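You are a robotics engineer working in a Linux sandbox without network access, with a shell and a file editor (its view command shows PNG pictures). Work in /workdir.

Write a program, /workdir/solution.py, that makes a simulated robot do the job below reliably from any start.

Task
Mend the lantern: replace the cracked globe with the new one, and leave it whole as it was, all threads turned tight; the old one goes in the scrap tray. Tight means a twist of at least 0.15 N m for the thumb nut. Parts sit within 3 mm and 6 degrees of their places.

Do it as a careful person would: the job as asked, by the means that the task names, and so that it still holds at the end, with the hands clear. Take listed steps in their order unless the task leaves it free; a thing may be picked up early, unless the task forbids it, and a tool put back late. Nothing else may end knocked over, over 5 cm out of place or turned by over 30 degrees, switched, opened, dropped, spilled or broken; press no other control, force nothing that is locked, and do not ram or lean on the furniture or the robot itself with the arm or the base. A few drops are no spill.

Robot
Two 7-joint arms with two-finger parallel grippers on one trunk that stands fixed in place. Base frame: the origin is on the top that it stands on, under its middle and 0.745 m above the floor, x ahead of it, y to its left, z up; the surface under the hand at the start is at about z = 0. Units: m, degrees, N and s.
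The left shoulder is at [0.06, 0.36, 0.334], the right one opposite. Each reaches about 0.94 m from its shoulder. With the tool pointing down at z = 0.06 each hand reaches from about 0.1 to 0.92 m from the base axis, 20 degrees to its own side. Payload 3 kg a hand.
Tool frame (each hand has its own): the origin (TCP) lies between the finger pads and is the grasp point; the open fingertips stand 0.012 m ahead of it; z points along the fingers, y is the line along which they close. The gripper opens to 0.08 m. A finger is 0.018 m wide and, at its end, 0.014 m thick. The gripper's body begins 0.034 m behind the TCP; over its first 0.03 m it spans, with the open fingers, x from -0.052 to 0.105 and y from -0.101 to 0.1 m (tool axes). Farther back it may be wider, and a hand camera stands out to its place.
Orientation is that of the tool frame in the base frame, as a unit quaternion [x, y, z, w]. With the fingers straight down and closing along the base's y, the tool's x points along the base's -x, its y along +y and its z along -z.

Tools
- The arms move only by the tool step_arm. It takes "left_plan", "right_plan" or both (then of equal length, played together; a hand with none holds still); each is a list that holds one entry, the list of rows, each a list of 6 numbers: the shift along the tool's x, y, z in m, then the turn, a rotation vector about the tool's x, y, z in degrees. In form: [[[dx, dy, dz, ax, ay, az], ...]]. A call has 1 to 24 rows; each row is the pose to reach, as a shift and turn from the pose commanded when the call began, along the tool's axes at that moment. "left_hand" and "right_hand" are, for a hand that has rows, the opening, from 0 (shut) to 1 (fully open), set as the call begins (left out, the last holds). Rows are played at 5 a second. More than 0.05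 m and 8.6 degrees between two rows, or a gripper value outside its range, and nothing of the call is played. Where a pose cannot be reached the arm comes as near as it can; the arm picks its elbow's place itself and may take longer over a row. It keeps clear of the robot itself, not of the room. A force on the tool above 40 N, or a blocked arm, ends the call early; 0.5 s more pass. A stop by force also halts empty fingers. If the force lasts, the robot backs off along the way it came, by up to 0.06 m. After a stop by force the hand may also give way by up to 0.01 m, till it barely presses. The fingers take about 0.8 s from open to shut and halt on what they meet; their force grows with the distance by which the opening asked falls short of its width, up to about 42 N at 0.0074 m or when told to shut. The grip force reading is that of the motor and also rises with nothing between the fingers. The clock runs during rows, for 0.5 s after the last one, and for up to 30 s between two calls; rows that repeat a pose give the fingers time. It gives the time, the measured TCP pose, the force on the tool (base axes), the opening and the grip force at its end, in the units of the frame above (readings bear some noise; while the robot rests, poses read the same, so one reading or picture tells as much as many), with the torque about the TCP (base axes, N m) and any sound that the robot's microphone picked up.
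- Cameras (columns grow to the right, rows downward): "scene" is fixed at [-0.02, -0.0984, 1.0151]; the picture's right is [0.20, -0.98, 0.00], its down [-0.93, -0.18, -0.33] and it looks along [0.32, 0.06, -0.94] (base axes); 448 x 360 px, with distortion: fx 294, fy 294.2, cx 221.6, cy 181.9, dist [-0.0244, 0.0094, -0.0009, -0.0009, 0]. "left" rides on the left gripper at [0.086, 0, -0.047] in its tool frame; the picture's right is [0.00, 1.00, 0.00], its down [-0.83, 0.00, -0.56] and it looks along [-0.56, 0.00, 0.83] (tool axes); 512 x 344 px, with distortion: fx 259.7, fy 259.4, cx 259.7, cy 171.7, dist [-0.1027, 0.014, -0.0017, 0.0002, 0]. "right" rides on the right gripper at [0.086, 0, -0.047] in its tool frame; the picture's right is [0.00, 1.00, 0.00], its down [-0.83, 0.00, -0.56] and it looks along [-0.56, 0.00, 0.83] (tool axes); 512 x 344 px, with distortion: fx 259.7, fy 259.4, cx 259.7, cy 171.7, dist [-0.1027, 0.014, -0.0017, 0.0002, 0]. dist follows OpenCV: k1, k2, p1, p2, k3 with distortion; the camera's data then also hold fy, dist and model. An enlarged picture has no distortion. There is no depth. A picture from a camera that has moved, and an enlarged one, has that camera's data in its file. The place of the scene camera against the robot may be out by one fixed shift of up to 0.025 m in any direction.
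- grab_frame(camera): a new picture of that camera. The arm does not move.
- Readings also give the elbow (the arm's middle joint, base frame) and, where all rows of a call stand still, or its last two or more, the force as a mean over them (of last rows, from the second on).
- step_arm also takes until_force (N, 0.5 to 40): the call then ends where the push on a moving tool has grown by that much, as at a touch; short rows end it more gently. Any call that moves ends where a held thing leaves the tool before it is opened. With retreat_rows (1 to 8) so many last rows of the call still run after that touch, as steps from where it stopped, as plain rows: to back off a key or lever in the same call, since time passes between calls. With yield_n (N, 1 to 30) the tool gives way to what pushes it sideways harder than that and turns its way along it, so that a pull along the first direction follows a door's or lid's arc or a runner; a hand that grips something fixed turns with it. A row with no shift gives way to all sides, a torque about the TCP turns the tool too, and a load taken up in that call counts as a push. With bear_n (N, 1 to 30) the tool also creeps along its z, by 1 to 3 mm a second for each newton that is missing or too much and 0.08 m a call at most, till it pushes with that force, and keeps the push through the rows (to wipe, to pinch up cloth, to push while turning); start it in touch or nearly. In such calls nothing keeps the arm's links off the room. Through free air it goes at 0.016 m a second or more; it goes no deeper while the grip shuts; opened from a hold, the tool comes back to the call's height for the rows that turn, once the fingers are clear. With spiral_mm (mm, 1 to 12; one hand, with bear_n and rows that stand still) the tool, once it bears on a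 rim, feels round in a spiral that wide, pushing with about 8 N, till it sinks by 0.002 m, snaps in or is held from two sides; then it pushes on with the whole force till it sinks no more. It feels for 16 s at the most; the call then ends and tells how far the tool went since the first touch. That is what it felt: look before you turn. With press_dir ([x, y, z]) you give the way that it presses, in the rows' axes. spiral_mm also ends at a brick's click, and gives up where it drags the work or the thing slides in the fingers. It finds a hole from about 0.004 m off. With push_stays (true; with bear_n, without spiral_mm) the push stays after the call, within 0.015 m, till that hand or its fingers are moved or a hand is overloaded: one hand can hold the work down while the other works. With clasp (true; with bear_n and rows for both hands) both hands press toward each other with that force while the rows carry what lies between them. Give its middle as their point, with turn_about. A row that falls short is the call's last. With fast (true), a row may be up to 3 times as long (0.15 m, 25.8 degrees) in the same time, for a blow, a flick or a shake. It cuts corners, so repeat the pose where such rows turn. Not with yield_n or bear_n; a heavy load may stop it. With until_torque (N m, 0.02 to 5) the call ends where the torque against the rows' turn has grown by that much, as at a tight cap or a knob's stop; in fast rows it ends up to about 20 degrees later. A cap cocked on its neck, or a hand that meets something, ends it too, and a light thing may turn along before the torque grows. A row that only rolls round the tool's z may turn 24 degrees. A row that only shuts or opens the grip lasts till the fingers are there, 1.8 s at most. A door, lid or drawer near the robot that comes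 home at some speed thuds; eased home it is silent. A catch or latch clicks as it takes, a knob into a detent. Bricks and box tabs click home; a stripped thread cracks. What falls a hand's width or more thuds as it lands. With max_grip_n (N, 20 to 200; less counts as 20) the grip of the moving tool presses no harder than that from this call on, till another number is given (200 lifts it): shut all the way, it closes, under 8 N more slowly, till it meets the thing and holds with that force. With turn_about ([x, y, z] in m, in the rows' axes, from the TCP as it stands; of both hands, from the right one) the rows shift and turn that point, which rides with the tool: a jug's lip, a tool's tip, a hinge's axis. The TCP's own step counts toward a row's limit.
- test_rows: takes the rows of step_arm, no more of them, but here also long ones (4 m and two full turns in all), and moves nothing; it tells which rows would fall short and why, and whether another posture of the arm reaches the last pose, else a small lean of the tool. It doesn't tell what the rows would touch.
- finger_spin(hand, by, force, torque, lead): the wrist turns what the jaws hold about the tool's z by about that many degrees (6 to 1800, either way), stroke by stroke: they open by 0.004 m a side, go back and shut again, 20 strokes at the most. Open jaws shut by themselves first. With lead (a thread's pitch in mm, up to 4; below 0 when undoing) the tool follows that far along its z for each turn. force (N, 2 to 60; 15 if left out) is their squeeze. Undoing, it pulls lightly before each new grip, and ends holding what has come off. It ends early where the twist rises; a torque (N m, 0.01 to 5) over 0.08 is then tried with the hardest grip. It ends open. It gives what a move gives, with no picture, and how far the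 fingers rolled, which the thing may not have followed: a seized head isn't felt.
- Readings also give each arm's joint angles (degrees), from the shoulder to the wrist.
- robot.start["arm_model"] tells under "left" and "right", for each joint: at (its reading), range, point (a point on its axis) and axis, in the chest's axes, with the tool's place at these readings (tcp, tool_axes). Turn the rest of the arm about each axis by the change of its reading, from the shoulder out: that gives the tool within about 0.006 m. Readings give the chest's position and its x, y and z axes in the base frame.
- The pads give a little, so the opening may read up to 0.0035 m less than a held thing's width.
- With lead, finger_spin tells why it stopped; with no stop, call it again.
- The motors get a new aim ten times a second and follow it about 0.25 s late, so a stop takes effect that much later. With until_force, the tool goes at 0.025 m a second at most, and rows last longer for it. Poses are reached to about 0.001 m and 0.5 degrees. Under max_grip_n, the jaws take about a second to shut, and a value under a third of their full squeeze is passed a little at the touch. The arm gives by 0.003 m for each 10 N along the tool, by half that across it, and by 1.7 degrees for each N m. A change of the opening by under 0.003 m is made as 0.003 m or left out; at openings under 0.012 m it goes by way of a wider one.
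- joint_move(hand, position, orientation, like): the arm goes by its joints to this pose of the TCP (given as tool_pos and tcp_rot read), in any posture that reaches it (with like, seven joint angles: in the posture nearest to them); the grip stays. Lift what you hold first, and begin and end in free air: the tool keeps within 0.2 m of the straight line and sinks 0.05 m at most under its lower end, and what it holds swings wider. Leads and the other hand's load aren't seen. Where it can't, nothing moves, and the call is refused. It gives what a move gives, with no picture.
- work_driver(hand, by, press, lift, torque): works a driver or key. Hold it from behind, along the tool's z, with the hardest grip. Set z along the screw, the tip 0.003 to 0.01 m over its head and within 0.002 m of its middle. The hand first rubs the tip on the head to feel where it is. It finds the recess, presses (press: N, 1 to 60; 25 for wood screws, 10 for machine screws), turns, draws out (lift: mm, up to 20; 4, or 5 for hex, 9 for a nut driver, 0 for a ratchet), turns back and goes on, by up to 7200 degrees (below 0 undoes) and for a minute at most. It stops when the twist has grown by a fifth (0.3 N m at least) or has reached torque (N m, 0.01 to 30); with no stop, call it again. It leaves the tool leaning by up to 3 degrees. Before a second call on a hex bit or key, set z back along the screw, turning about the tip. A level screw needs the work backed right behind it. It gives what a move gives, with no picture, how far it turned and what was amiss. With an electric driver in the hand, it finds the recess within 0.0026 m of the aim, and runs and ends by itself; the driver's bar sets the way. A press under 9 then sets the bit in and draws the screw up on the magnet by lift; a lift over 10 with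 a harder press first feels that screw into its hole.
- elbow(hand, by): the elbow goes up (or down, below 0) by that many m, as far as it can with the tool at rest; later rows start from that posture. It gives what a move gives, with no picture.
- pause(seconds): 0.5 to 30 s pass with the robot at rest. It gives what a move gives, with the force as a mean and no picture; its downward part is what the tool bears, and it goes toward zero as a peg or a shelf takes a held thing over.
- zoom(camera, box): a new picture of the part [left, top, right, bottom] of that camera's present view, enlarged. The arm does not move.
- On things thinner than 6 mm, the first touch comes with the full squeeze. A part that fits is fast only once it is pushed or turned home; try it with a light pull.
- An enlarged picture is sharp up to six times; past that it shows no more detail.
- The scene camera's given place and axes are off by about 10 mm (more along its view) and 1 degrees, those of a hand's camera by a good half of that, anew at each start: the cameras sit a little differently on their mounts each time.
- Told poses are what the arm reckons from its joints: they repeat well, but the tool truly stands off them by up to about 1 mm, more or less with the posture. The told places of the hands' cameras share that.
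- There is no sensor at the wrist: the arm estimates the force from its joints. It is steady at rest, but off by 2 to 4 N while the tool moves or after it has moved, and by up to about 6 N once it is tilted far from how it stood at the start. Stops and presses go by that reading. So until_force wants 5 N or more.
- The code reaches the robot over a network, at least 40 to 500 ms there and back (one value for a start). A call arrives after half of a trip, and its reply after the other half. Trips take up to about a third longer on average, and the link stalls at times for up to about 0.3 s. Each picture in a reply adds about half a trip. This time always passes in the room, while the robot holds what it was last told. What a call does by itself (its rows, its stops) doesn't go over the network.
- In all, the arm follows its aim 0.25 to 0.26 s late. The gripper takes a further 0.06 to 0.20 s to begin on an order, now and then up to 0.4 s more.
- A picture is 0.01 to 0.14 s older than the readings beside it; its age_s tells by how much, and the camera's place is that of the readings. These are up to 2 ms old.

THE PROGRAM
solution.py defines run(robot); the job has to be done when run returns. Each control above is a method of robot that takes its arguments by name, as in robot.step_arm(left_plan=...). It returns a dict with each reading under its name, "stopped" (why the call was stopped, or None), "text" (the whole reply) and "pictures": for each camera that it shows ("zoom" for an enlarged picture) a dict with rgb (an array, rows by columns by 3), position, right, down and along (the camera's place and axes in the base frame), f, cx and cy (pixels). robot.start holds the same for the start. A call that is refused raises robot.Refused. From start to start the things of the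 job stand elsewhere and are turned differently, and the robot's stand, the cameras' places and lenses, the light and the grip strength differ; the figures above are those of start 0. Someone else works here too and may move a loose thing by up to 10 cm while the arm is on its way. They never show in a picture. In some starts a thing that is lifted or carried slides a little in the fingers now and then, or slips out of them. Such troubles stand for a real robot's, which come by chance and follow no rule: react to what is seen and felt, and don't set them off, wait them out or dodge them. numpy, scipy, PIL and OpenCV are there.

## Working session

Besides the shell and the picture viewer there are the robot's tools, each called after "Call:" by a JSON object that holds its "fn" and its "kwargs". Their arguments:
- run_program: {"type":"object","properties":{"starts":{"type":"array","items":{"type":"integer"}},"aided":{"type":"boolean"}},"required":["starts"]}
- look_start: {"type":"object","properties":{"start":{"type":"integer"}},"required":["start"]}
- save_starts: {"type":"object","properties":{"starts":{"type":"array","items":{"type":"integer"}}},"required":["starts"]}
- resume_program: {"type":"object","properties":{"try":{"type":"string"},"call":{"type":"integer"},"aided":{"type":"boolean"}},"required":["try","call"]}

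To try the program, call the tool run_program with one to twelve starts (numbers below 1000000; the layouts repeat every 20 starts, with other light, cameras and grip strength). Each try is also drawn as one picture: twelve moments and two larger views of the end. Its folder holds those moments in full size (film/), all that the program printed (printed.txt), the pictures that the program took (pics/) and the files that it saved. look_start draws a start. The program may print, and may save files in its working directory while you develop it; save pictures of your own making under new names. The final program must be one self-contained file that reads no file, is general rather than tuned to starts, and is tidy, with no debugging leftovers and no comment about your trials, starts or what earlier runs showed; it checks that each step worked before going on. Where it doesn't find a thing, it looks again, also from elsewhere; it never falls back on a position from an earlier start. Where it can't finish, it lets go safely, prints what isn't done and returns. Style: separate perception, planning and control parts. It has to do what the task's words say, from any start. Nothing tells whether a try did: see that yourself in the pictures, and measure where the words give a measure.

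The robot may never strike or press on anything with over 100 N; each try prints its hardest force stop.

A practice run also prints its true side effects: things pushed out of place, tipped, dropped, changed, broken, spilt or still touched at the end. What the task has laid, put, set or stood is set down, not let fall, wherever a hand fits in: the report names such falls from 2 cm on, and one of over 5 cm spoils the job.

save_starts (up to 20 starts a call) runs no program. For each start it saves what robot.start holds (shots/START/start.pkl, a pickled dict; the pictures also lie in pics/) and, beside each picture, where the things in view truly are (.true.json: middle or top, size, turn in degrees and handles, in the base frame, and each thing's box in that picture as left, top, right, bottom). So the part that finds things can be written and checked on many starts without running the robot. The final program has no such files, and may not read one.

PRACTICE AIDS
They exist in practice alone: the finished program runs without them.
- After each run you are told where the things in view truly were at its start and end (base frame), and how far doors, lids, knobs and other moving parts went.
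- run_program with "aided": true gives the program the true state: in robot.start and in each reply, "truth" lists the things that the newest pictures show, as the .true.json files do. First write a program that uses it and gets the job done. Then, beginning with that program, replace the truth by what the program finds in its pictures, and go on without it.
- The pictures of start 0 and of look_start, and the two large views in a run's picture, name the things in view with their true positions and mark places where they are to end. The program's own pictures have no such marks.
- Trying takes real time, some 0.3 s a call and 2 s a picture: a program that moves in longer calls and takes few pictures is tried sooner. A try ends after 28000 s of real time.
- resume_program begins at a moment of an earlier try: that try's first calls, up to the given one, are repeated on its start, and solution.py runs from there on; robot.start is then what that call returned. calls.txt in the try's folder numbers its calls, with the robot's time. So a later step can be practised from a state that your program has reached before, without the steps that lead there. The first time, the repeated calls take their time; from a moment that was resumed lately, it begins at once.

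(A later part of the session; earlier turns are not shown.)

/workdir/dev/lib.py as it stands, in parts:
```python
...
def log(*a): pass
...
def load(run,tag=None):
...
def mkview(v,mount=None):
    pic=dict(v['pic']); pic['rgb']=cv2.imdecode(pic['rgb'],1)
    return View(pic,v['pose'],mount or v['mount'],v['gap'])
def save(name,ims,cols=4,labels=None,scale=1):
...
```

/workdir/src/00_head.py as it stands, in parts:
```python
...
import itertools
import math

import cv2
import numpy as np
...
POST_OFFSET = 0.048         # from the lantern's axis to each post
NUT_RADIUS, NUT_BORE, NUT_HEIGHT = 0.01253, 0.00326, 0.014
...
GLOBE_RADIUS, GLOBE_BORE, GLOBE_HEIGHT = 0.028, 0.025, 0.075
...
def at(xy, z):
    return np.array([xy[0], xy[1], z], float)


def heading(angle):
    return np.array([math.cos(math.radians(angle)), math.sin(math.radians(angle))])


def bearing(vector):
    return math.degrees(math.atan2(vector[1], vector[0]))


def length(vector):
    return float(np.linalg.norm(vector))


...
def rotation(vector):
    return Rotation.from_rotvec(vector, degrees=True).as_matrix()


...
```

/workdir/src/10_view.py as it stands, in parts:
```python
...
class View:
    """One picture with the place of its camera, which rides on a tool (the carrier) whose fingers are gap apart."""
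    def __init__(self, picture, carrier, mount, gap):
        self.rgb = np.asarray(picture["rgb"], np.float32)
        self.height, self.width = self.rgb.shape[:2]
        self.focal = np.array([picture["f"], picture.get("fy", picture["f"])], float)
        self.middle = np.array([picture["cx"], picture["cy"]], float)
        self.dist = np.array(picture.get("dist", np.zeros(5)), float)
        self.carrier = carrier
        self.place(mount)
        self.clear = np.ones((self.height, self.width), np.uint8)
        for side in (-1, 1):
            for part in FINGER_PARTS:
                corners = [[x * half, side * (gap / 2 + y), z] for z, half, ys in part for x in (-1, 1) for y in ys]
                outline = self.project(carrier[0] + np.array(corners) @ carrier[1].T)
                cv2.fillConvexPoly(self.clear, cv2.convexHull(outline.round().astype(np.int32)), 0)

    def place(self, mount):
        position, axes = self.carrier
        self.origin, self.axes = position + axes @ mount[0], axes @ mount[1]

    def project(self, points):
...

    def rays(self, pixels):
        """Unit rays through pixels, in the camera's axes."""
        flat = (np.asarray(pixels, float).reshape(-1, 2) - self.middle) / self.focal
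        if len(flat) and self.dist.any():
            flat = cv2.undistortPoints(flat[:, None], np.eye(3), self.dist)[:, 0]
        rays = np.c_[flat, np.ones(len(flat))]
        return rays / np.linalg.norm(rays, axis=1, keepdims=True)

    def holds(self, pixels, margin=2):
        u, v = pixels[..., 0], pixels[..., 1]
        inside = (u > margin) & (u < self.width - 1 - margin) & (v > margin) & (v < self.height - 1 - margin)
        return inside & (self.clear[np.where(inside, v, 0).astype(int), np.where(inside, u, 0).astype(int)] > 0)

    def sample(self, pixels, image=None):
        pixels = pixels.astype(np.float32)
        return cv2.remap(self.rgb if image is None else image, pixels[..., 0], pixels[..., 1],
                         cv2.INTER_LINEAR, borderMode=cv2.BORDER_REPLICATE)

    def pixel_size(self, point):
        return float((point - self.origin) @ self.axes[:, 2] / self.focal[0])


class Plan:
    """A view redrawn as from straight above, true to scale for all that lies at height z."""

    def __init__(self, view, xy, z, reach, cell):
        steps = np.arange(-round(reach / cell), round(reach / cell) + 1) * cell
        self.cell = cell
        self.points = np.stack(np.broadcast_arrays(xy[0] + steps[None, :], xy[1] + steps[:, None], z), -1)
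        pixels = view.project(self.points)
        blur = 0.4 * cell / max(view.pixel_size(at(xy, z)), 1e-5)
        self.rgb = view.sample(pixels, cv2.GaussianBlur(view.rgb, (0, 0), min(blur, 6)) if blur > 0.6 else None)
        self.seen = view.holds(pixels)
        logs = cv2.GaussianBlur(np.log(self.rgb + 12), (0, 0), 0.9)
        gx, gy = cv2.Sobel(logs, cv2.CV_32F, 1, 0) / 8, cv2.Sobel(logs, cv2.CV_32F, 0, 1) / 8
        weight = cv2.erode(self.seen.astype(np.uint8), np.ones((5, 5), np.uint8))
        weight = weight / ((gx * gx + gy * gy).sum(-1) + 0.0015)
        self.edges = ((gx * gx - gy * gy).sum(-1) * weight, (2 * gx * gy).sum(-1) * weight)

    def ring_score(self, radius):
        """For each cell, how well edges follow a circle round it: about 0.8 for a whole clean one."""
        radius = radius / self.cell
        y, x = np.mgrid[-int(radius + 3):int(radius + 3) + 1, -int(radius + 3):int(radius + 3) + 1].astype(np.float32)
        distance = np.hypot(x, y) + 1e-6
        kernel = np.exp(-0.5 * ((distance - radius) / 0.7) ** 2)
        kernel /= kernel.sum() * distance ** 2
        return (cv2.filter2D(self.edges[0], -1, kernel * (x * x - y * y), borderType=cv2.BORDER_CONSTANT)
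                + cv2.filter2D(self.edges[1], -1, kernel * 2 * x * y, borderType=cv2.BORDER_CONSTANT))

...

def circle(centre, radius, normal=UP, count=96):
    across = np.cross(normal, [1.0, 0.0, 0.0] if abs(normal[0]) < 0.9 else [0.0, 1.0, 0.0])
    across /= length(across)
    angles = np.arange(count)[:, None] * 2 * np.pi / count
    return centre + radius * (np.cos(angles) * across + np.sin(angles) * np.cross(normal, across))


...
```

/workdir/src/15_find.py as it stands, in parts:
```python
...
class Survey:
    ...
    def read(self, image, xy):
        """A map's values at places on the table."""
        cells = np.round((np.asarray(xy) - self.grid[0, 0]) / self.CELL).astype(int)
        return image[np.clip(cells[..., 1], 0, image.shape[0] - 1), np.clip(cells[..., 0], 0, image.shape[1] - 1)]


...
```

View /workdir/my/a.png

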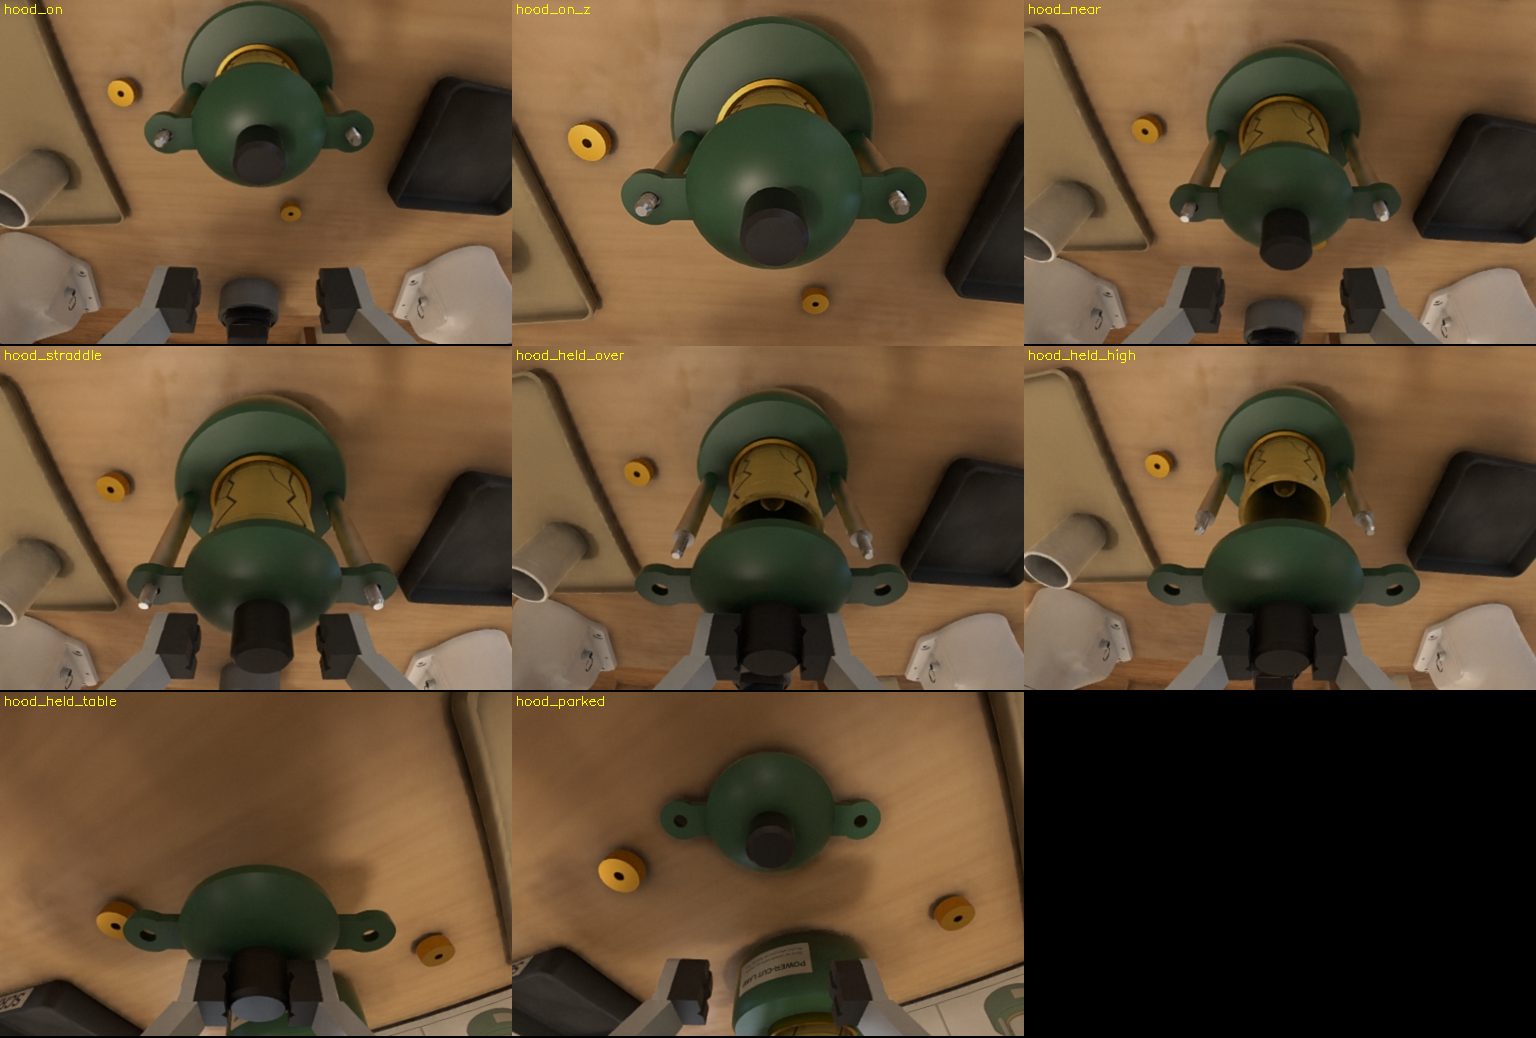

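View /workdir/my/b.png

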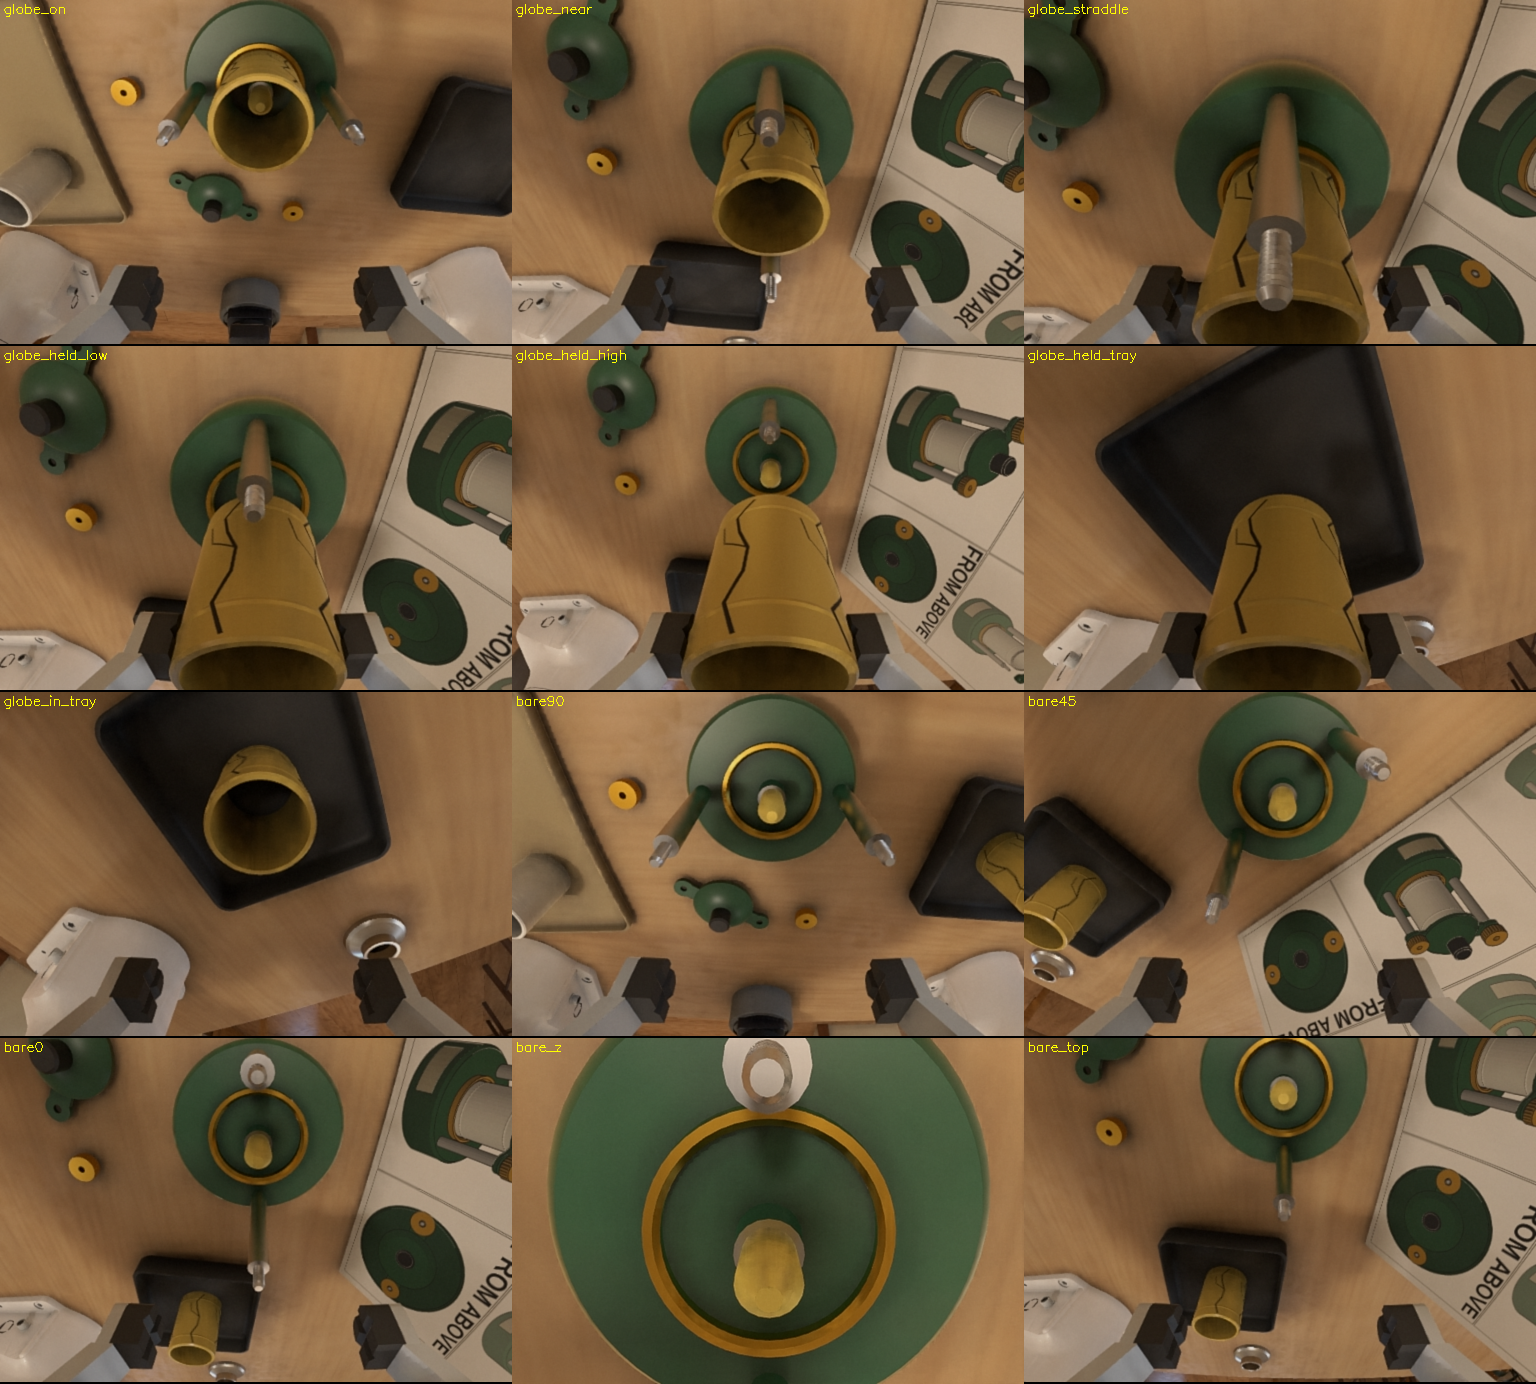

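```bash
cd /workdir && cp -r src src_old && python3 - <<'EOF'
s=open('src/10_view.py').read()
head=s[:s.index('def circle(centre')]
head=head.replace('''    def pixel_size(self, point):
        return float((point - self.origin) @ self.axes[:, 2] / self.focal[0])
''','''    def pixel_size(self, point):
        return float((point - self.origin) @ self.axes[:, 2] / self.focal[0])


def edge_field(rgb, seen):
    """Edges as (cos, sin) of twice their normal's angle; the length is near 1 at clear edges of any contrast."""
    logs = cv2.GaussianBlur(np.log(rgb + 12), (0, 0), 0.9)
    gx, gy = cv2.Sobel(logs, cv2.CV_32F, 1, 0) / 8, cv2.Sobel(logs, cv2.CV_32F, 0, 1) / 8
    weight = cv2.erode(seen.astype(np.uint8), np.ones((5, 5), np.uint8)) / ((gx * gx + gy * gy).sum(-1) + 0.0015)
    return np.dstack([(gx * gx - gy * gy).sum(-1) * weight, (2 * gx * gy).sum(-1) * weight])
''')
a=head.index('        logs = cv2.GaussianBlur(np.log(self.rgb + 12)'); b=head.index('    def ring_score')
head=head[:a]+'        self.edges = edge_field(self.rgb, self.seen)\n\n'+head[b:]
head=head.replace('self.edges[0]','self.edges[..., 0]').replace('self.edges[1]','self.edges[..., 1]')
a=head.index('    def rays(self'); b=head.index('    def holds(self')
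head=head[:a]+head[b:]
head=head.replace('''        self.carrier = carrier
''','''        self.carrier = carrier
        self.smooth = cv2.GaussianBlur(self.rgb, (0, 0), 0.7)
''')
head=head.replace('self.project(carrier[0] + np.array(corners) @ carrier[1].T)','self.project(carrier.carry(corners))')
head=head.replace('''        position, axes = self.carrier
        self.origin, self.axes = position + axes @ mount[0], axes @ mount[1]
''','''        self.origin, self.axes = self.carrier @ mount
''')
tail='''class Shape:
    """A rigid thing in its own frame.

    rings: level circular edges (x, z, radius), or arcs (x, z, radius, from, to).
    bodies: turned parts (x, [(z, radius), ...]), which hide what lies behind them and show their outlines.
    lines: straight edges (start, end).
    """

    def __init__(self, rings=(), bodies=(), lines=(), spacing=0.001):
        points, tangents = [], []
        for x, z, radius, *arc in rings:
            first, last = np.radians(arc or (0, 360))
            angles = np.linspace(first, last, round((last - first) * max(radius / spacing, 4)), endpoint=False)
            points.append(np.c_[x + radius * np.cos(angles), radius * np.sin(angles), 0 * angles + z])
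            tangents.append(np.c_[-np.sin(angles), np.cos(angles), 0 * angles])
        for start, end in np.array(lines):
            points.append(np.linspace(start, end, round(length(end - start) / spacing)))
            tangents.append(0 * points[-1] + (end - start) / length(end - start))
        self.points, self.tangents = np.concatenate(points), np.concatenate(tangents)
        self.bodies = [(np.array([x, 0, 0]), *np.array(profile).T) for x, profile in bodies]
        self.spacing = spacing

    def outline(self, eye):
        """Points and tangents of the edges that an eye at this place faces."""
        points, tangents = [self.points], [self.tangents]
        for foot, heights, radii in self.bodies:
            z = np.arange(heights[0] + self.spacing, heights[-1] - self.spacing / 2, self.spacing)
            radius = np.interp(z, heights, radii)
            slope = (np.interp(z + 1e-5, heights, radii) - radius) / 1e-5
            cosine = (radius + slope * (eye[2] - z)) / (length((eye - foot)[:2]) + 1e-9)
            z, radius, slope, cosine = (values[np.abs(cosine) < 0.95] for values in (z, radius, slope, cosine))
            for side in (-1, 1):
                angles = math.radians(bearing(eye - foot)) + side * np.arccos(cosine)
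                points.append(foot + np.c_[radius * np.cos(angles), radius * np.sin(angles), z])
                along = np.cross(np.c_[np.cos(angles), np.sin(angles), -slope], eye - points[-1])
                tangents.append(along / np.linalg.norm(along, axis=1, keepdims=True))
        return np.concatenate(points), np.concatenate(tangents)

    def hides(self, points, eye, margin=-0.0004):
        """Which of the points lie behind one of the bodies."""
        hidden = np.zeros(len(points), bool)
        for foot, heights, radii in self.bodies:
            z = np.linspace(heights[0] + 0.0003, heights[-1] - 0.0003, 3 + round((heights[-1] - heights[0]) / 0.003))
            part = (z - points[:, 2:]) / (eye[2] - points[:, 2:])
            crossing = (points - foot)[:, None, :2] + part[..., None] * (eye - points)[:, None, :2]
            hidden |= ((np.linalg.norm(crossing, axis=-1) < np.interp(z, heights, radii) + margin) & (part > 0)).any(1)
        return hidden


class Sighting:
    """A shape's pose, fitted to the edges in one view.

    spread: how far the pose may be out, as shifts along and turns about the axes of frame.
    covers: other things (shape, pose) that may stand in the way.
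    """

    def __init__(self, view, shape, pose, spread, frame=np.eye(3), covers=()):
        self.view, self.shape, self.pose, self.frame, self.covers = view, shape, pose, frame, covers
        self.spread, self.support = np.array(spread, float), 0.0

    @property
    def position(self):
        return self.pose.position

    @property
    def good(self):
        return self.support > 0.55

    def outline(self, pose):
        """The points of the shape's visible edges, in its own frame, with their normals in the picture."""
        eye = pose.inverse().carry(self.view.origin)
        points, tangents = self.shape.outline(eye)
        hidden = self.shape.hides(points, eye)
        for shape, place in self.covers:
            inverse = place.inverse()
            hidden |= shape.hides((inverse @ pose).carry(points), inverse.carry(self.view.origin), 0.0015)
        points, tangents = points[~hidden], tangents[~hidden]
        along = self.view.project(pose.carry(points + 1e-4 * tangents)) - self.view.project(pose.carry(points))
        return points, along[:, ::-1] * [1, -1] / (np.linalg.norm(along, axis=1, keepdims=True) + 1e-9)

    def search(self, reach, steps):
        """Tries all changes of the pose on a grid, and keeps the one whose outline lies best on edges."""
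        view = self.view
        ranges = [step * np.arange(-round(far / step), round(far / step) + 1) for far, step in zip(reach, steps)]
        shifts = np.array(list(itertools.product(*ranges[:3]))) @ self.frame.T
        blur = max(0.5, 0.35 * steps[0] / view.pixel_size(self.position))
        field = cv2.GaussianBlur(edge_field(view.rgb, view.clear), (0, 0), blur)
        field[[0, -1]] = field[:, [0, -1]] = 0
        found = []
        for turn in itertools.product(*ranges[3:]):
            pose = self.pose.changed(np.r_[0, 0, 0, turn], self.frame)
            points, normals = self.outline(pose)
            every = 1 + len(points) // 200
            points, (nx, ny) = points[::every], normals[::every].T
            edges = view.sample(view.project(pose.carry(points) + shifts[:, None]), field)
            scores = (edges * np.c_[nx * nx - ny * ny, 2 * nx * ny]).sum(-1).mean(-1)
            found.append((scores.max(), Pose(pose.position + shifts[scores.argmax()], pose.axes)))
        self.pose = max(found, key=lambda item: item[0])[1]
        return self

    def match(self, span):
        """Pairs each point of the outline with the best edge within span pixels. Returns how many are in view."""
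        points, normals = self.outline(self.pose)
        pixels = self.view.project(self.pose.carry(points))
        seen = self.view.holds(pixels, span + 1)
        if seen.sum() < 20:
            self.points, self.normals, self.edges = points[:0], normals[:0], pixels[:0]
            return 0
        points, normals, pixels = points[seen], normals[seen], pixels[seen]
        steps = np.arange(-span - 1.5, span + 1.51, 0.25)
        profile = self.view.sample(pixels[:, None] + normals[:, None] * steps[None, :, None], self.view.smooth)
        slope = 4 * np.linalg.norm(ndimage.gaussian_filter1d(profile, 2.0, axis=1, order=1, mode="nearest"), axis=-1)
        slope, steps = slope[:, 6:-6], steps[6:-6]
        before, peak, after = slope[:, :-2], slope[:, 1:-1], slope[:, 2:]
        merit = peak * ((peak > before) & (peak >= after) & (peak > 1.5)) * np.exp(-(steps[1:-1] / span) ** 2)
        best = np.arange(len(points)), merit.argmax(1)
        shift = steps[1:-1][best[1]] + 0.125 * (before - after)[best] / np.minimum((before - 2 * peak + after)[best], -1e-6)
        found = merit[best] > 0
        self.points, self.normals, self.edges = points[found], normals[found], (pixels + normals * shift[:, None])[found]
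        return len(points)

    def errors(self, pose):
        """By how many pixels the outline misses its edges at a pose."""
        return ((self.view.project(pose.carry(self.points)) - self.edges) * self.normals).sum(1)

    def fit(self, spans=(4, 2.5, 1.5)):
        start, change, self.support = self.pose, np.zeros(6), 0.0
        for span in spans:
            count = self.match(span)
            if len(self.points) < 20:
                return self
            for _ in range(4):
                errors = self.errors(start.changed(change * self.spread, self.frame))
                slopes = np.stack([self.errors(start.changed((change + nudge) * self.spread, self.frame)) - errors
                                   for nudge in 0.01 * np.eye(6)], 1) / 0.01
                weighted = slopes.T / (1 + (errors / (0.2 * span)) ** 2)
                change -= np.linalg.solve(weighted @ slopes + np.eye(6), weighted @ errors + change)
            self.pose = start.changed(change * self.spread, self.frame)
        self.support = float(np.sum(np.abs(self.errors(self.pose)) < 0.7) / count)
        return self


class Mount:
    """How a hand camera truly sits on its tool, fitted to sightings of things that stand still."""

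    SPREAD = np.array([0.006, 0.006, 0.01, 0.6, 0.6, 0.6])

    def __init__(self, told):
        self.told, self.error, self.proven = told, np.zeros(6), False

    def pose(self, error=None):
        return self.told.changed(self.error if error is None else error, self.told.axes)

    def learn(self, marks):
        """marks: for each round upright thing, its height and its sightings. Returns their places and the worst misfit."""
        def misses(p):
            mount, result = self.pose(p[:6]), []
            for index, (z, sightings) in enumerate(marks):
                pose = upright(at(p[6 + 2 * index:], z))
                for sighting in sightings:
                    sighting.view.place(mount)
                    result.append(sighting.errors(pose) * sighting.view.pixel_size(pose.position) / 0.00015)
            return result

        start = np.concatenate([self.error] + [sightings[-1].position[:2] for _, sightings in marks])
        scale = np.r_[self.SPREAD, np.full(2 * len(marks), 0.005)]
        for softness in (20.0, 2.0):
            def cost(p):
                errors = np.concatenate(misses(p))
                return np.r_[softness * np.arcsinh(errors / softness) / 5, p[:6] / self.SPREAD]
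            start = least_squares(cost, start, x_scale=scale, max_nfev=20).x
        misfit = 0.00015 * max(float(np.median(np.abs(errors))) for errors in misses(start))
        self.error = start[:6]
        return start[6:].reshape(-1, 2), misfit
'''
open('src/10_view.py','w').write(head+tail)
h=open('src/00_head.py').read()
h=h.replace('import math\n','import math\nfrom typing import NamedTuple\n')
h=h.rstrip('\n')+'''


class Pose(NamedTuple):
    position: np.ndarray
    axes: np.ndarray

    def __matmul__(self, other):
        return Pose(self.carry(other.position), self.axes @ other.axes)

    def carry(self, points):
        return self.position + np.asarray(points) @ self.axes.T

    def inverse(self):
        return Pose(-self.position @ self.axes, self.axes.T)

    def changed(self, change, frame):
        """Shifted along the axes of a frame, and turned about them."""
        return Pose(self.position + frame @ change[:3], rotation(frame @ change[3:]) @ self.axes)

    @property
    def yaw(self):
        return bearing(self.axes[:, 0])

    @property
    def tilt(self):
        return math.degrees(math.acos(min(1.0, self.axes[2, 2])))


def upright(position, yaw=0.0):
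    return Pose(np.array(position, float), rotation([0, 0, yaw]))


def circle(centre, radius):
    return centre + radius * np.array([at(heading(angle), 0) for angle in range(0, 360, 15)])


'''
open('src/00_head.py','w').write(h)
EOF
cat > src/12_shapes.py <<'EOF'


# Each shape has its origin in the middle of its top, the base in the middle of its foot; the posts stand on the x axis.
POSTS = (POST_OFFSET, -POST_OFFSET)
NUT = Shape(rings=[(0, 0, NUT_RADIUS), (0, 0, NUT_BORE)], spacing=0.00065)
WHOLE_NUT = Shape(rings=[(0, 0, NUT_RADIUS), (0, 0, NUT_BORE), (0, -0.010, NUT_RADIUS)],
                  bodies=[(0, [(-0.010, NUT_RADIUS), (0, NUT_RADIUS)])], spacing=0.00065)
GLOBE = Shape(rings=[(0, -0.0008, GLOBE_RADIUS), (0, -0.0004, GLOBE_BORE), (0, 0.0008 - GLOBE_HEIGHT, GLOBE_RADIUS)],
              bodies=[(0, [(0.0008 - GLOBE_HEIGHT, GLOBE_RADIUS), (-0.0008, GLOBE_RADIUS)])], spacing=0.0015)
HOOD = Shape(rings=[(POSTS[0], -0.031, 0.011, -115, 115), (POSTS[1], -0.031, 0.011, 65, 295), (0, -0.002, 0.0109)]
             + [(x, -0.031, 0.00355) for x in POSTS] + [(0, -0.041, 0.034, first, first + 130) for first in (25, 205)],
             bodies=[(0, [(-0.041, 0.034), (-0.036, 0.034), (-0.032, 0.0333), (-0.028, 0.031), (-0.024, 0.0268)]),
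                     (0, [(-0.018, 0.0109), (-0.002, 0.0109)])])
BASE = Shape(rings=[(0, 0.059, 0.033), (0, 0.059, 0.0302), (0, 0.0475, 0.0594)]
             + [(x, 0.127, 0.0059) for x in POSTS] + [(x, 0.141, 0.002) for x in POSTS],
             bodies=[(x, profile) for x in POSTS for profile in ([(0.056, 0.0059), (0.127, 0.0059)], [(0.127, 0.003), (0.1395, 0.003)])],
             spacing=0.0015)
EOF
python3 - <<'EOF'
s=open('/workdir/dev/lib.py').read()
s=s.replace("return View(pic,v['pose'],mount or v['mount'],v['gap'])","return View(pic,Pose(*v['pose']),Pose(*(mount or v['mount'])),v['gap'])")
s+='''
def overlay(s,k=3,pad=12,size=None):
    w=s.view; pts,_=s.outline(s.pose); px=w.project(s.pose.carry(pts)); px=px[w.holds(px)]
    lo=np.maximum(px.min(0)-pad,0).astype(int); hi=np.minimum(px.max(0)+pad,[w.width,w.height]).astype(int)
    if size: k=min(size[0]/(hi-lo)[0],size[1]/(hi-lo)[1])
    im=np.ascontiguousarray(np.clip(cv2.resize(w.rgb[lo[1]:hi[1],lo[0]:hi[0]],None,fx=k,fy=k,interpolation=cv2.INTER_CUBIC),0,255).astype(np.uint8))
    f=lambda p:tuple(np.round((p-lo+0.5)*k-0.5).astype(int).tolist())
    for p in px: cv2.circle(im,f(p),1,(255,0,0),-1)
    if len(getattr(s,'points',[])):
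        q=w.project(s.pose.carry(s.points))
        for p,e in zip(q,s.errors(s.pose)):
            if abs(e)<0.7: cv2.circle(im,f(p),1,(0,255,255),-1)
    return im
'''
open('/workdir/dev/lib.py','w').write(s)
EOF
cat > dev/t5.py <<'EOF'
from dev.lib import *
import time
V={v['tag']:mkview(v) for v in load('015_start109')}
c=np.array([0.3695,-0.0005]); line=-87.3
ims=[];lab=[]
def go(tag,shape,pose,spread,reach,steps,covers=(),frame=np.eye(3)):
    t=time.time(); s=Sighting(V[tag],shape,pose,spread,frame,covers).search(reach,steps).fit()
    print(f'{tag:16s}',np.round(s.position*1000,2),round(s.pose.yaw,2),round(s.pose.tilt,2),'sup',round(s.support,2),len(s.points),round(time.time()-t,2)); ims.append(overlay(s,size=(500,340))); lab.append(tag); return s
T=(0.004,0.004,0.0003,0.1,0.1,4); R=(0.006,0.006,0,0,0,6); S=(0.001,0.001,1,1,1,1.5)
for t in ('bare90','bare45','bare0','bare_top'): go(t,BASE,upright(at(c+0.003,0),line+3),T,R,S)
for t in ('globe_on','globe_near'): go(t,BASE,upright(at(c+0.003,0),line+3),T,R,S,[(GLOBE,upright(at(c,0.127)))])
for t in ('hood_on','hood_on_z','hood_near','hood_straddle'): go(t,HOOD,upright(at(c+0.003,0.163),line+3),T,R,S)
go('hood_parked',HOOD,upright([0.2225,0.048,0.041],60),T,R,S)
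for t in ('globe_on',): go(t,GLOBE,upright(at(c+0.003,0.127),line+3),T,R[:5]+(0,),S)
save('my/a.png',ims,3,lab)
EOF
python3 -m dev.t5
```

```text
bare90           [368.88  -0.66  -0.09] -87.78 0.1 sup 0.9 754 0.08
bare45           [368.9   -0.79  -0.17] -87.75 0.1 sup 0.89 714 0.08
bare0            [369.32  -0.48   0.08] -87.9 0.11 sup 0.77 709 0.07
bare_top         [369.05  -0.77   0.11] -87.64 0.05 sup 0.84 486 0.07
globe_on         [369.2   -0.63  -0.19] -87.6 0.1 sup 0.91 540 0.09
globe_near       [368.88  -0.42  -0.19] -87.87 0.09 sup 0.79 462 0.08
hood_on          [369.16  -1.82 162.61] -87.83 0.02 sup 0.66 277 0.05
hood_on_z        [369.05  -1.87 162.73] -87.83 0.04 sup 0.67 285 0.04
hood_near        [369.05  -1.43 162.48] -87.84 0.01 sup 0.59 255 0.05
hood_straddle    [368.74  -1.29 162.73] -87.22 0.01 sup 0.45 234 0.05
hood_parked      [222.12  47.94  40.64] 59.79 0.05 sup 0.72 273 0.05
globe_on         [369.68  -1.2  126.93] -82.19 0.04 sup 0.7 334 0.03
```

View /workdir/my/a.png

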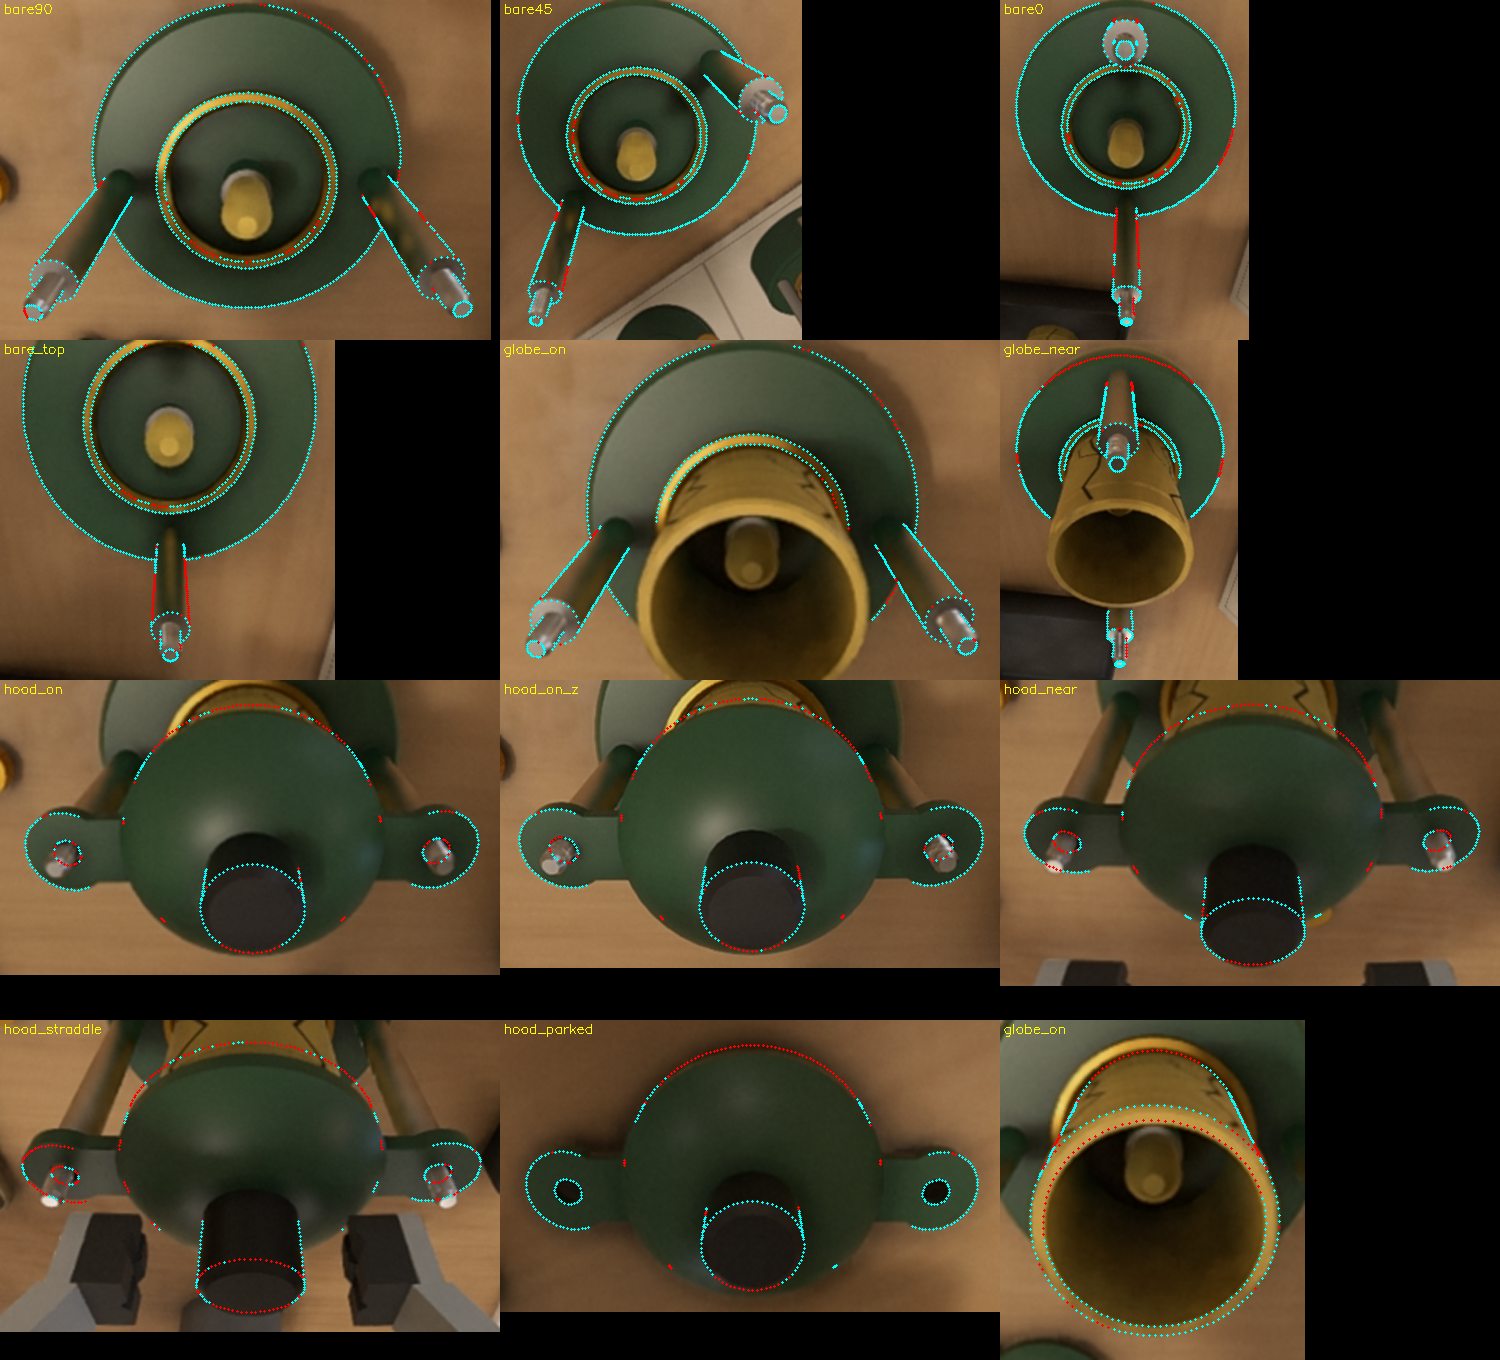

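```bash
cd /workdir && cat > dev/t6.py <<'EOF'
from dev.lib import *
from scipy.optimize import minimize
raw={v['tag']:v for v in load('015_start109')}
V={t:mkview(v) for t,v in raw.items()}
c=np.array([0.369,-0.0006]); line=-87.8
def tune(make,p0,cases,names):
    S=[Sighting(V[t],make(p0*1e-3),pose,sp,covers=cv).search((.003,.003,0,0,0,0),(.001,.001,1,1,1,1)).fit() for t,pose,sp,cv in cases]
    p=np.array(p0,float)
    def cost(p,span):
        sh=make(p*1e-3); tot=0; N=0
        for s in S:
            s.shape=sh; n=s.match(span); e=s.errors(s.pose); tot+=np.sum(np.log1p((e/0.4)**2))+(n-len(e))*np.log1p((span/0.4)**2); N+=n
        return tot/N
    for span,d in ((4,(0.3,0.8,1.6)),(3,(0.15,0.4,0.8)),(2,(0.1,0.25,0.5)),(2,(0.05,0.1,0.25)),(2,(0.05,0.1,0.25))):
        for k in range(len(p)):
            tries=[p+np.eye(len(p))[k]*x for x in (0,)+d+tuple(-y for y in d)]
            p=min(tries,key=lambda q:cost(q,span))
        for s in S: s.shape=make(p*1e-3); s.fit((2.5,1.5))
    print(dict(zip(names,np.round(p,2).tolist())))
    for s,cs in zip(S,cases): print('  ',cs[0],np.round(s.position*1000,2),round(s.pose.yaw,2),round(s.pose.tilt,2),round(s.support,2))
    return S
T=(0.004,0.004,0.0003,0.1,0.1,4)
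def hood(p):
    et,eb,er,hr,dz,dr,dh,kr,kz,tr,w=p
    dome=[(dz+dh*math.sin(a),dr*math.cos(a)) for a in np.linspace(0,1.2,9)]
    return Shape(rings=[(POSTS[0],et,er,-130,130),(POSTS[1],et,er,50,310),(POSTS[0],eb,er,-130,130),(POSTS[1],eb,er,50,310),(0,kz,kr),(0,0,tr)]+[(x,et,hr) for x in POSTS]+[(0,dz,dr,f,f+140) for f in (20,200)],
      bodies=[(0,dome),(0,[(-0.017,kr),(kz,kr),(0,tr)])]+[(x,[(eb,er),(et,er)]) for x in POSTS],
      lines=[((sx*0.034,sy*w,et),(sx*0.040,sy*w,et)) for sx in (-1,1) for sy in (-1,1)])
B=[(BASE,upright(at(c,0),line))]
cases=[(t,upright(at(c+[0,-0.001],0.1627),line),T,B) for t in ('hood_on','hood_on_z','hood_near','hood_straddle')]+[('hood_parked',upright([0.2222,0.048,0.0407],60),T,())]
cases+=[(t,upright(raw[t]['pose'][0]+[0,0,0.0027],y),T,()) for t,y in (('hood_held_over',line),('hood_held_high',line),('hood_held_table',60))]
S=tune(hood,np.array([-31,-36,11,3.55,-36,34,19.5,10.9,-2,9,7.5]),cases,'et eb er hr dz dr dh kr kz tr w'.split())
def globe(p):
    r,z,ri,zi,zb=p
    return Shape(rings=[(0,z,r),(0,zi,ri),(0,zb,r)],bodies=[(0,[(zb,r),(z,r)])],spacing=0.0015)
G=(0.004,0.004,0.0003,0.1,0.1,0)
cases=[(t,upright(at(c,0.1268)),G,B) for t in ('globe_on','globe_near')]+[('globe_in_tray',upright([0.302,-0.2545,0.0788]),G,())]
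cases+=[(t,upright(raw[t]['pose'][0]+[0,0,0.0098]),G,()) for t in ('globe_held_high','globe_held_tray')]
S+=tune(globe,np.array([28,-1,24.7,-0.4,-74]),cases,'r z ri zi zb'.split())
save('my/a.png',[overlay(s,size=(380,300)) for s in S],4)
EOF
time python3 -m dev.t6
```

```text
{'et': -31.1, 'eb': -35.95, 'er': 11.0, 'hr': 3.6, 'dz': -36.0, 'dr': 34.0, 'dh': 20.3, 'kr': 10.9, 'kz': -2.05, 'tr': 9.0, 'w': 8.85}
   hood_on [369.11  -1.83 162.51] -87.83 0.06 0.79
   hood_on_z [369.01  -1.86 162.7 ] -87.82 0.1 0.84
   hood_near [368.97  -1.44 162.34] -87.84 0.07 0.84
   hood_straddle [369.08  -1.3  162.61] -87.82 0.07 0.83
   hood_parked [222.18  47.92  40.56] 59.77 0.11 0.81
   hood_held_over [368.8   -0.42 193.48] -87.84 0.13 0.85
   hood_held_high [369.04  -0.35 212.83] -87.84 0.1 0.88
   hood_held_table [221.28  48.32  82.92] 59.36 0.59 0.82
{'r': 28.0, 'z': -1.0, 'ri': 24.55, 'zi': -0.1, 'zb': -73.8}
   globe_on [369.48  -1.24 126.92] -0.0 0.05 0.82
   globe_near [369.26  -0.88 126.75] -0.0 0.05 0.89
   globe_in_tray [ 300.8  -254.65   79.04] 0.0 0.2 0.91
   globe_held_high [369.33  -0.9  235.57] 0.0 0.04 0.92
   globe_held_tray [ 300.66 -254.61  120.28] 0.0 0.41 0.94
real	0m13.168s
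user	0m13.235s
sys	0m0.132s
```

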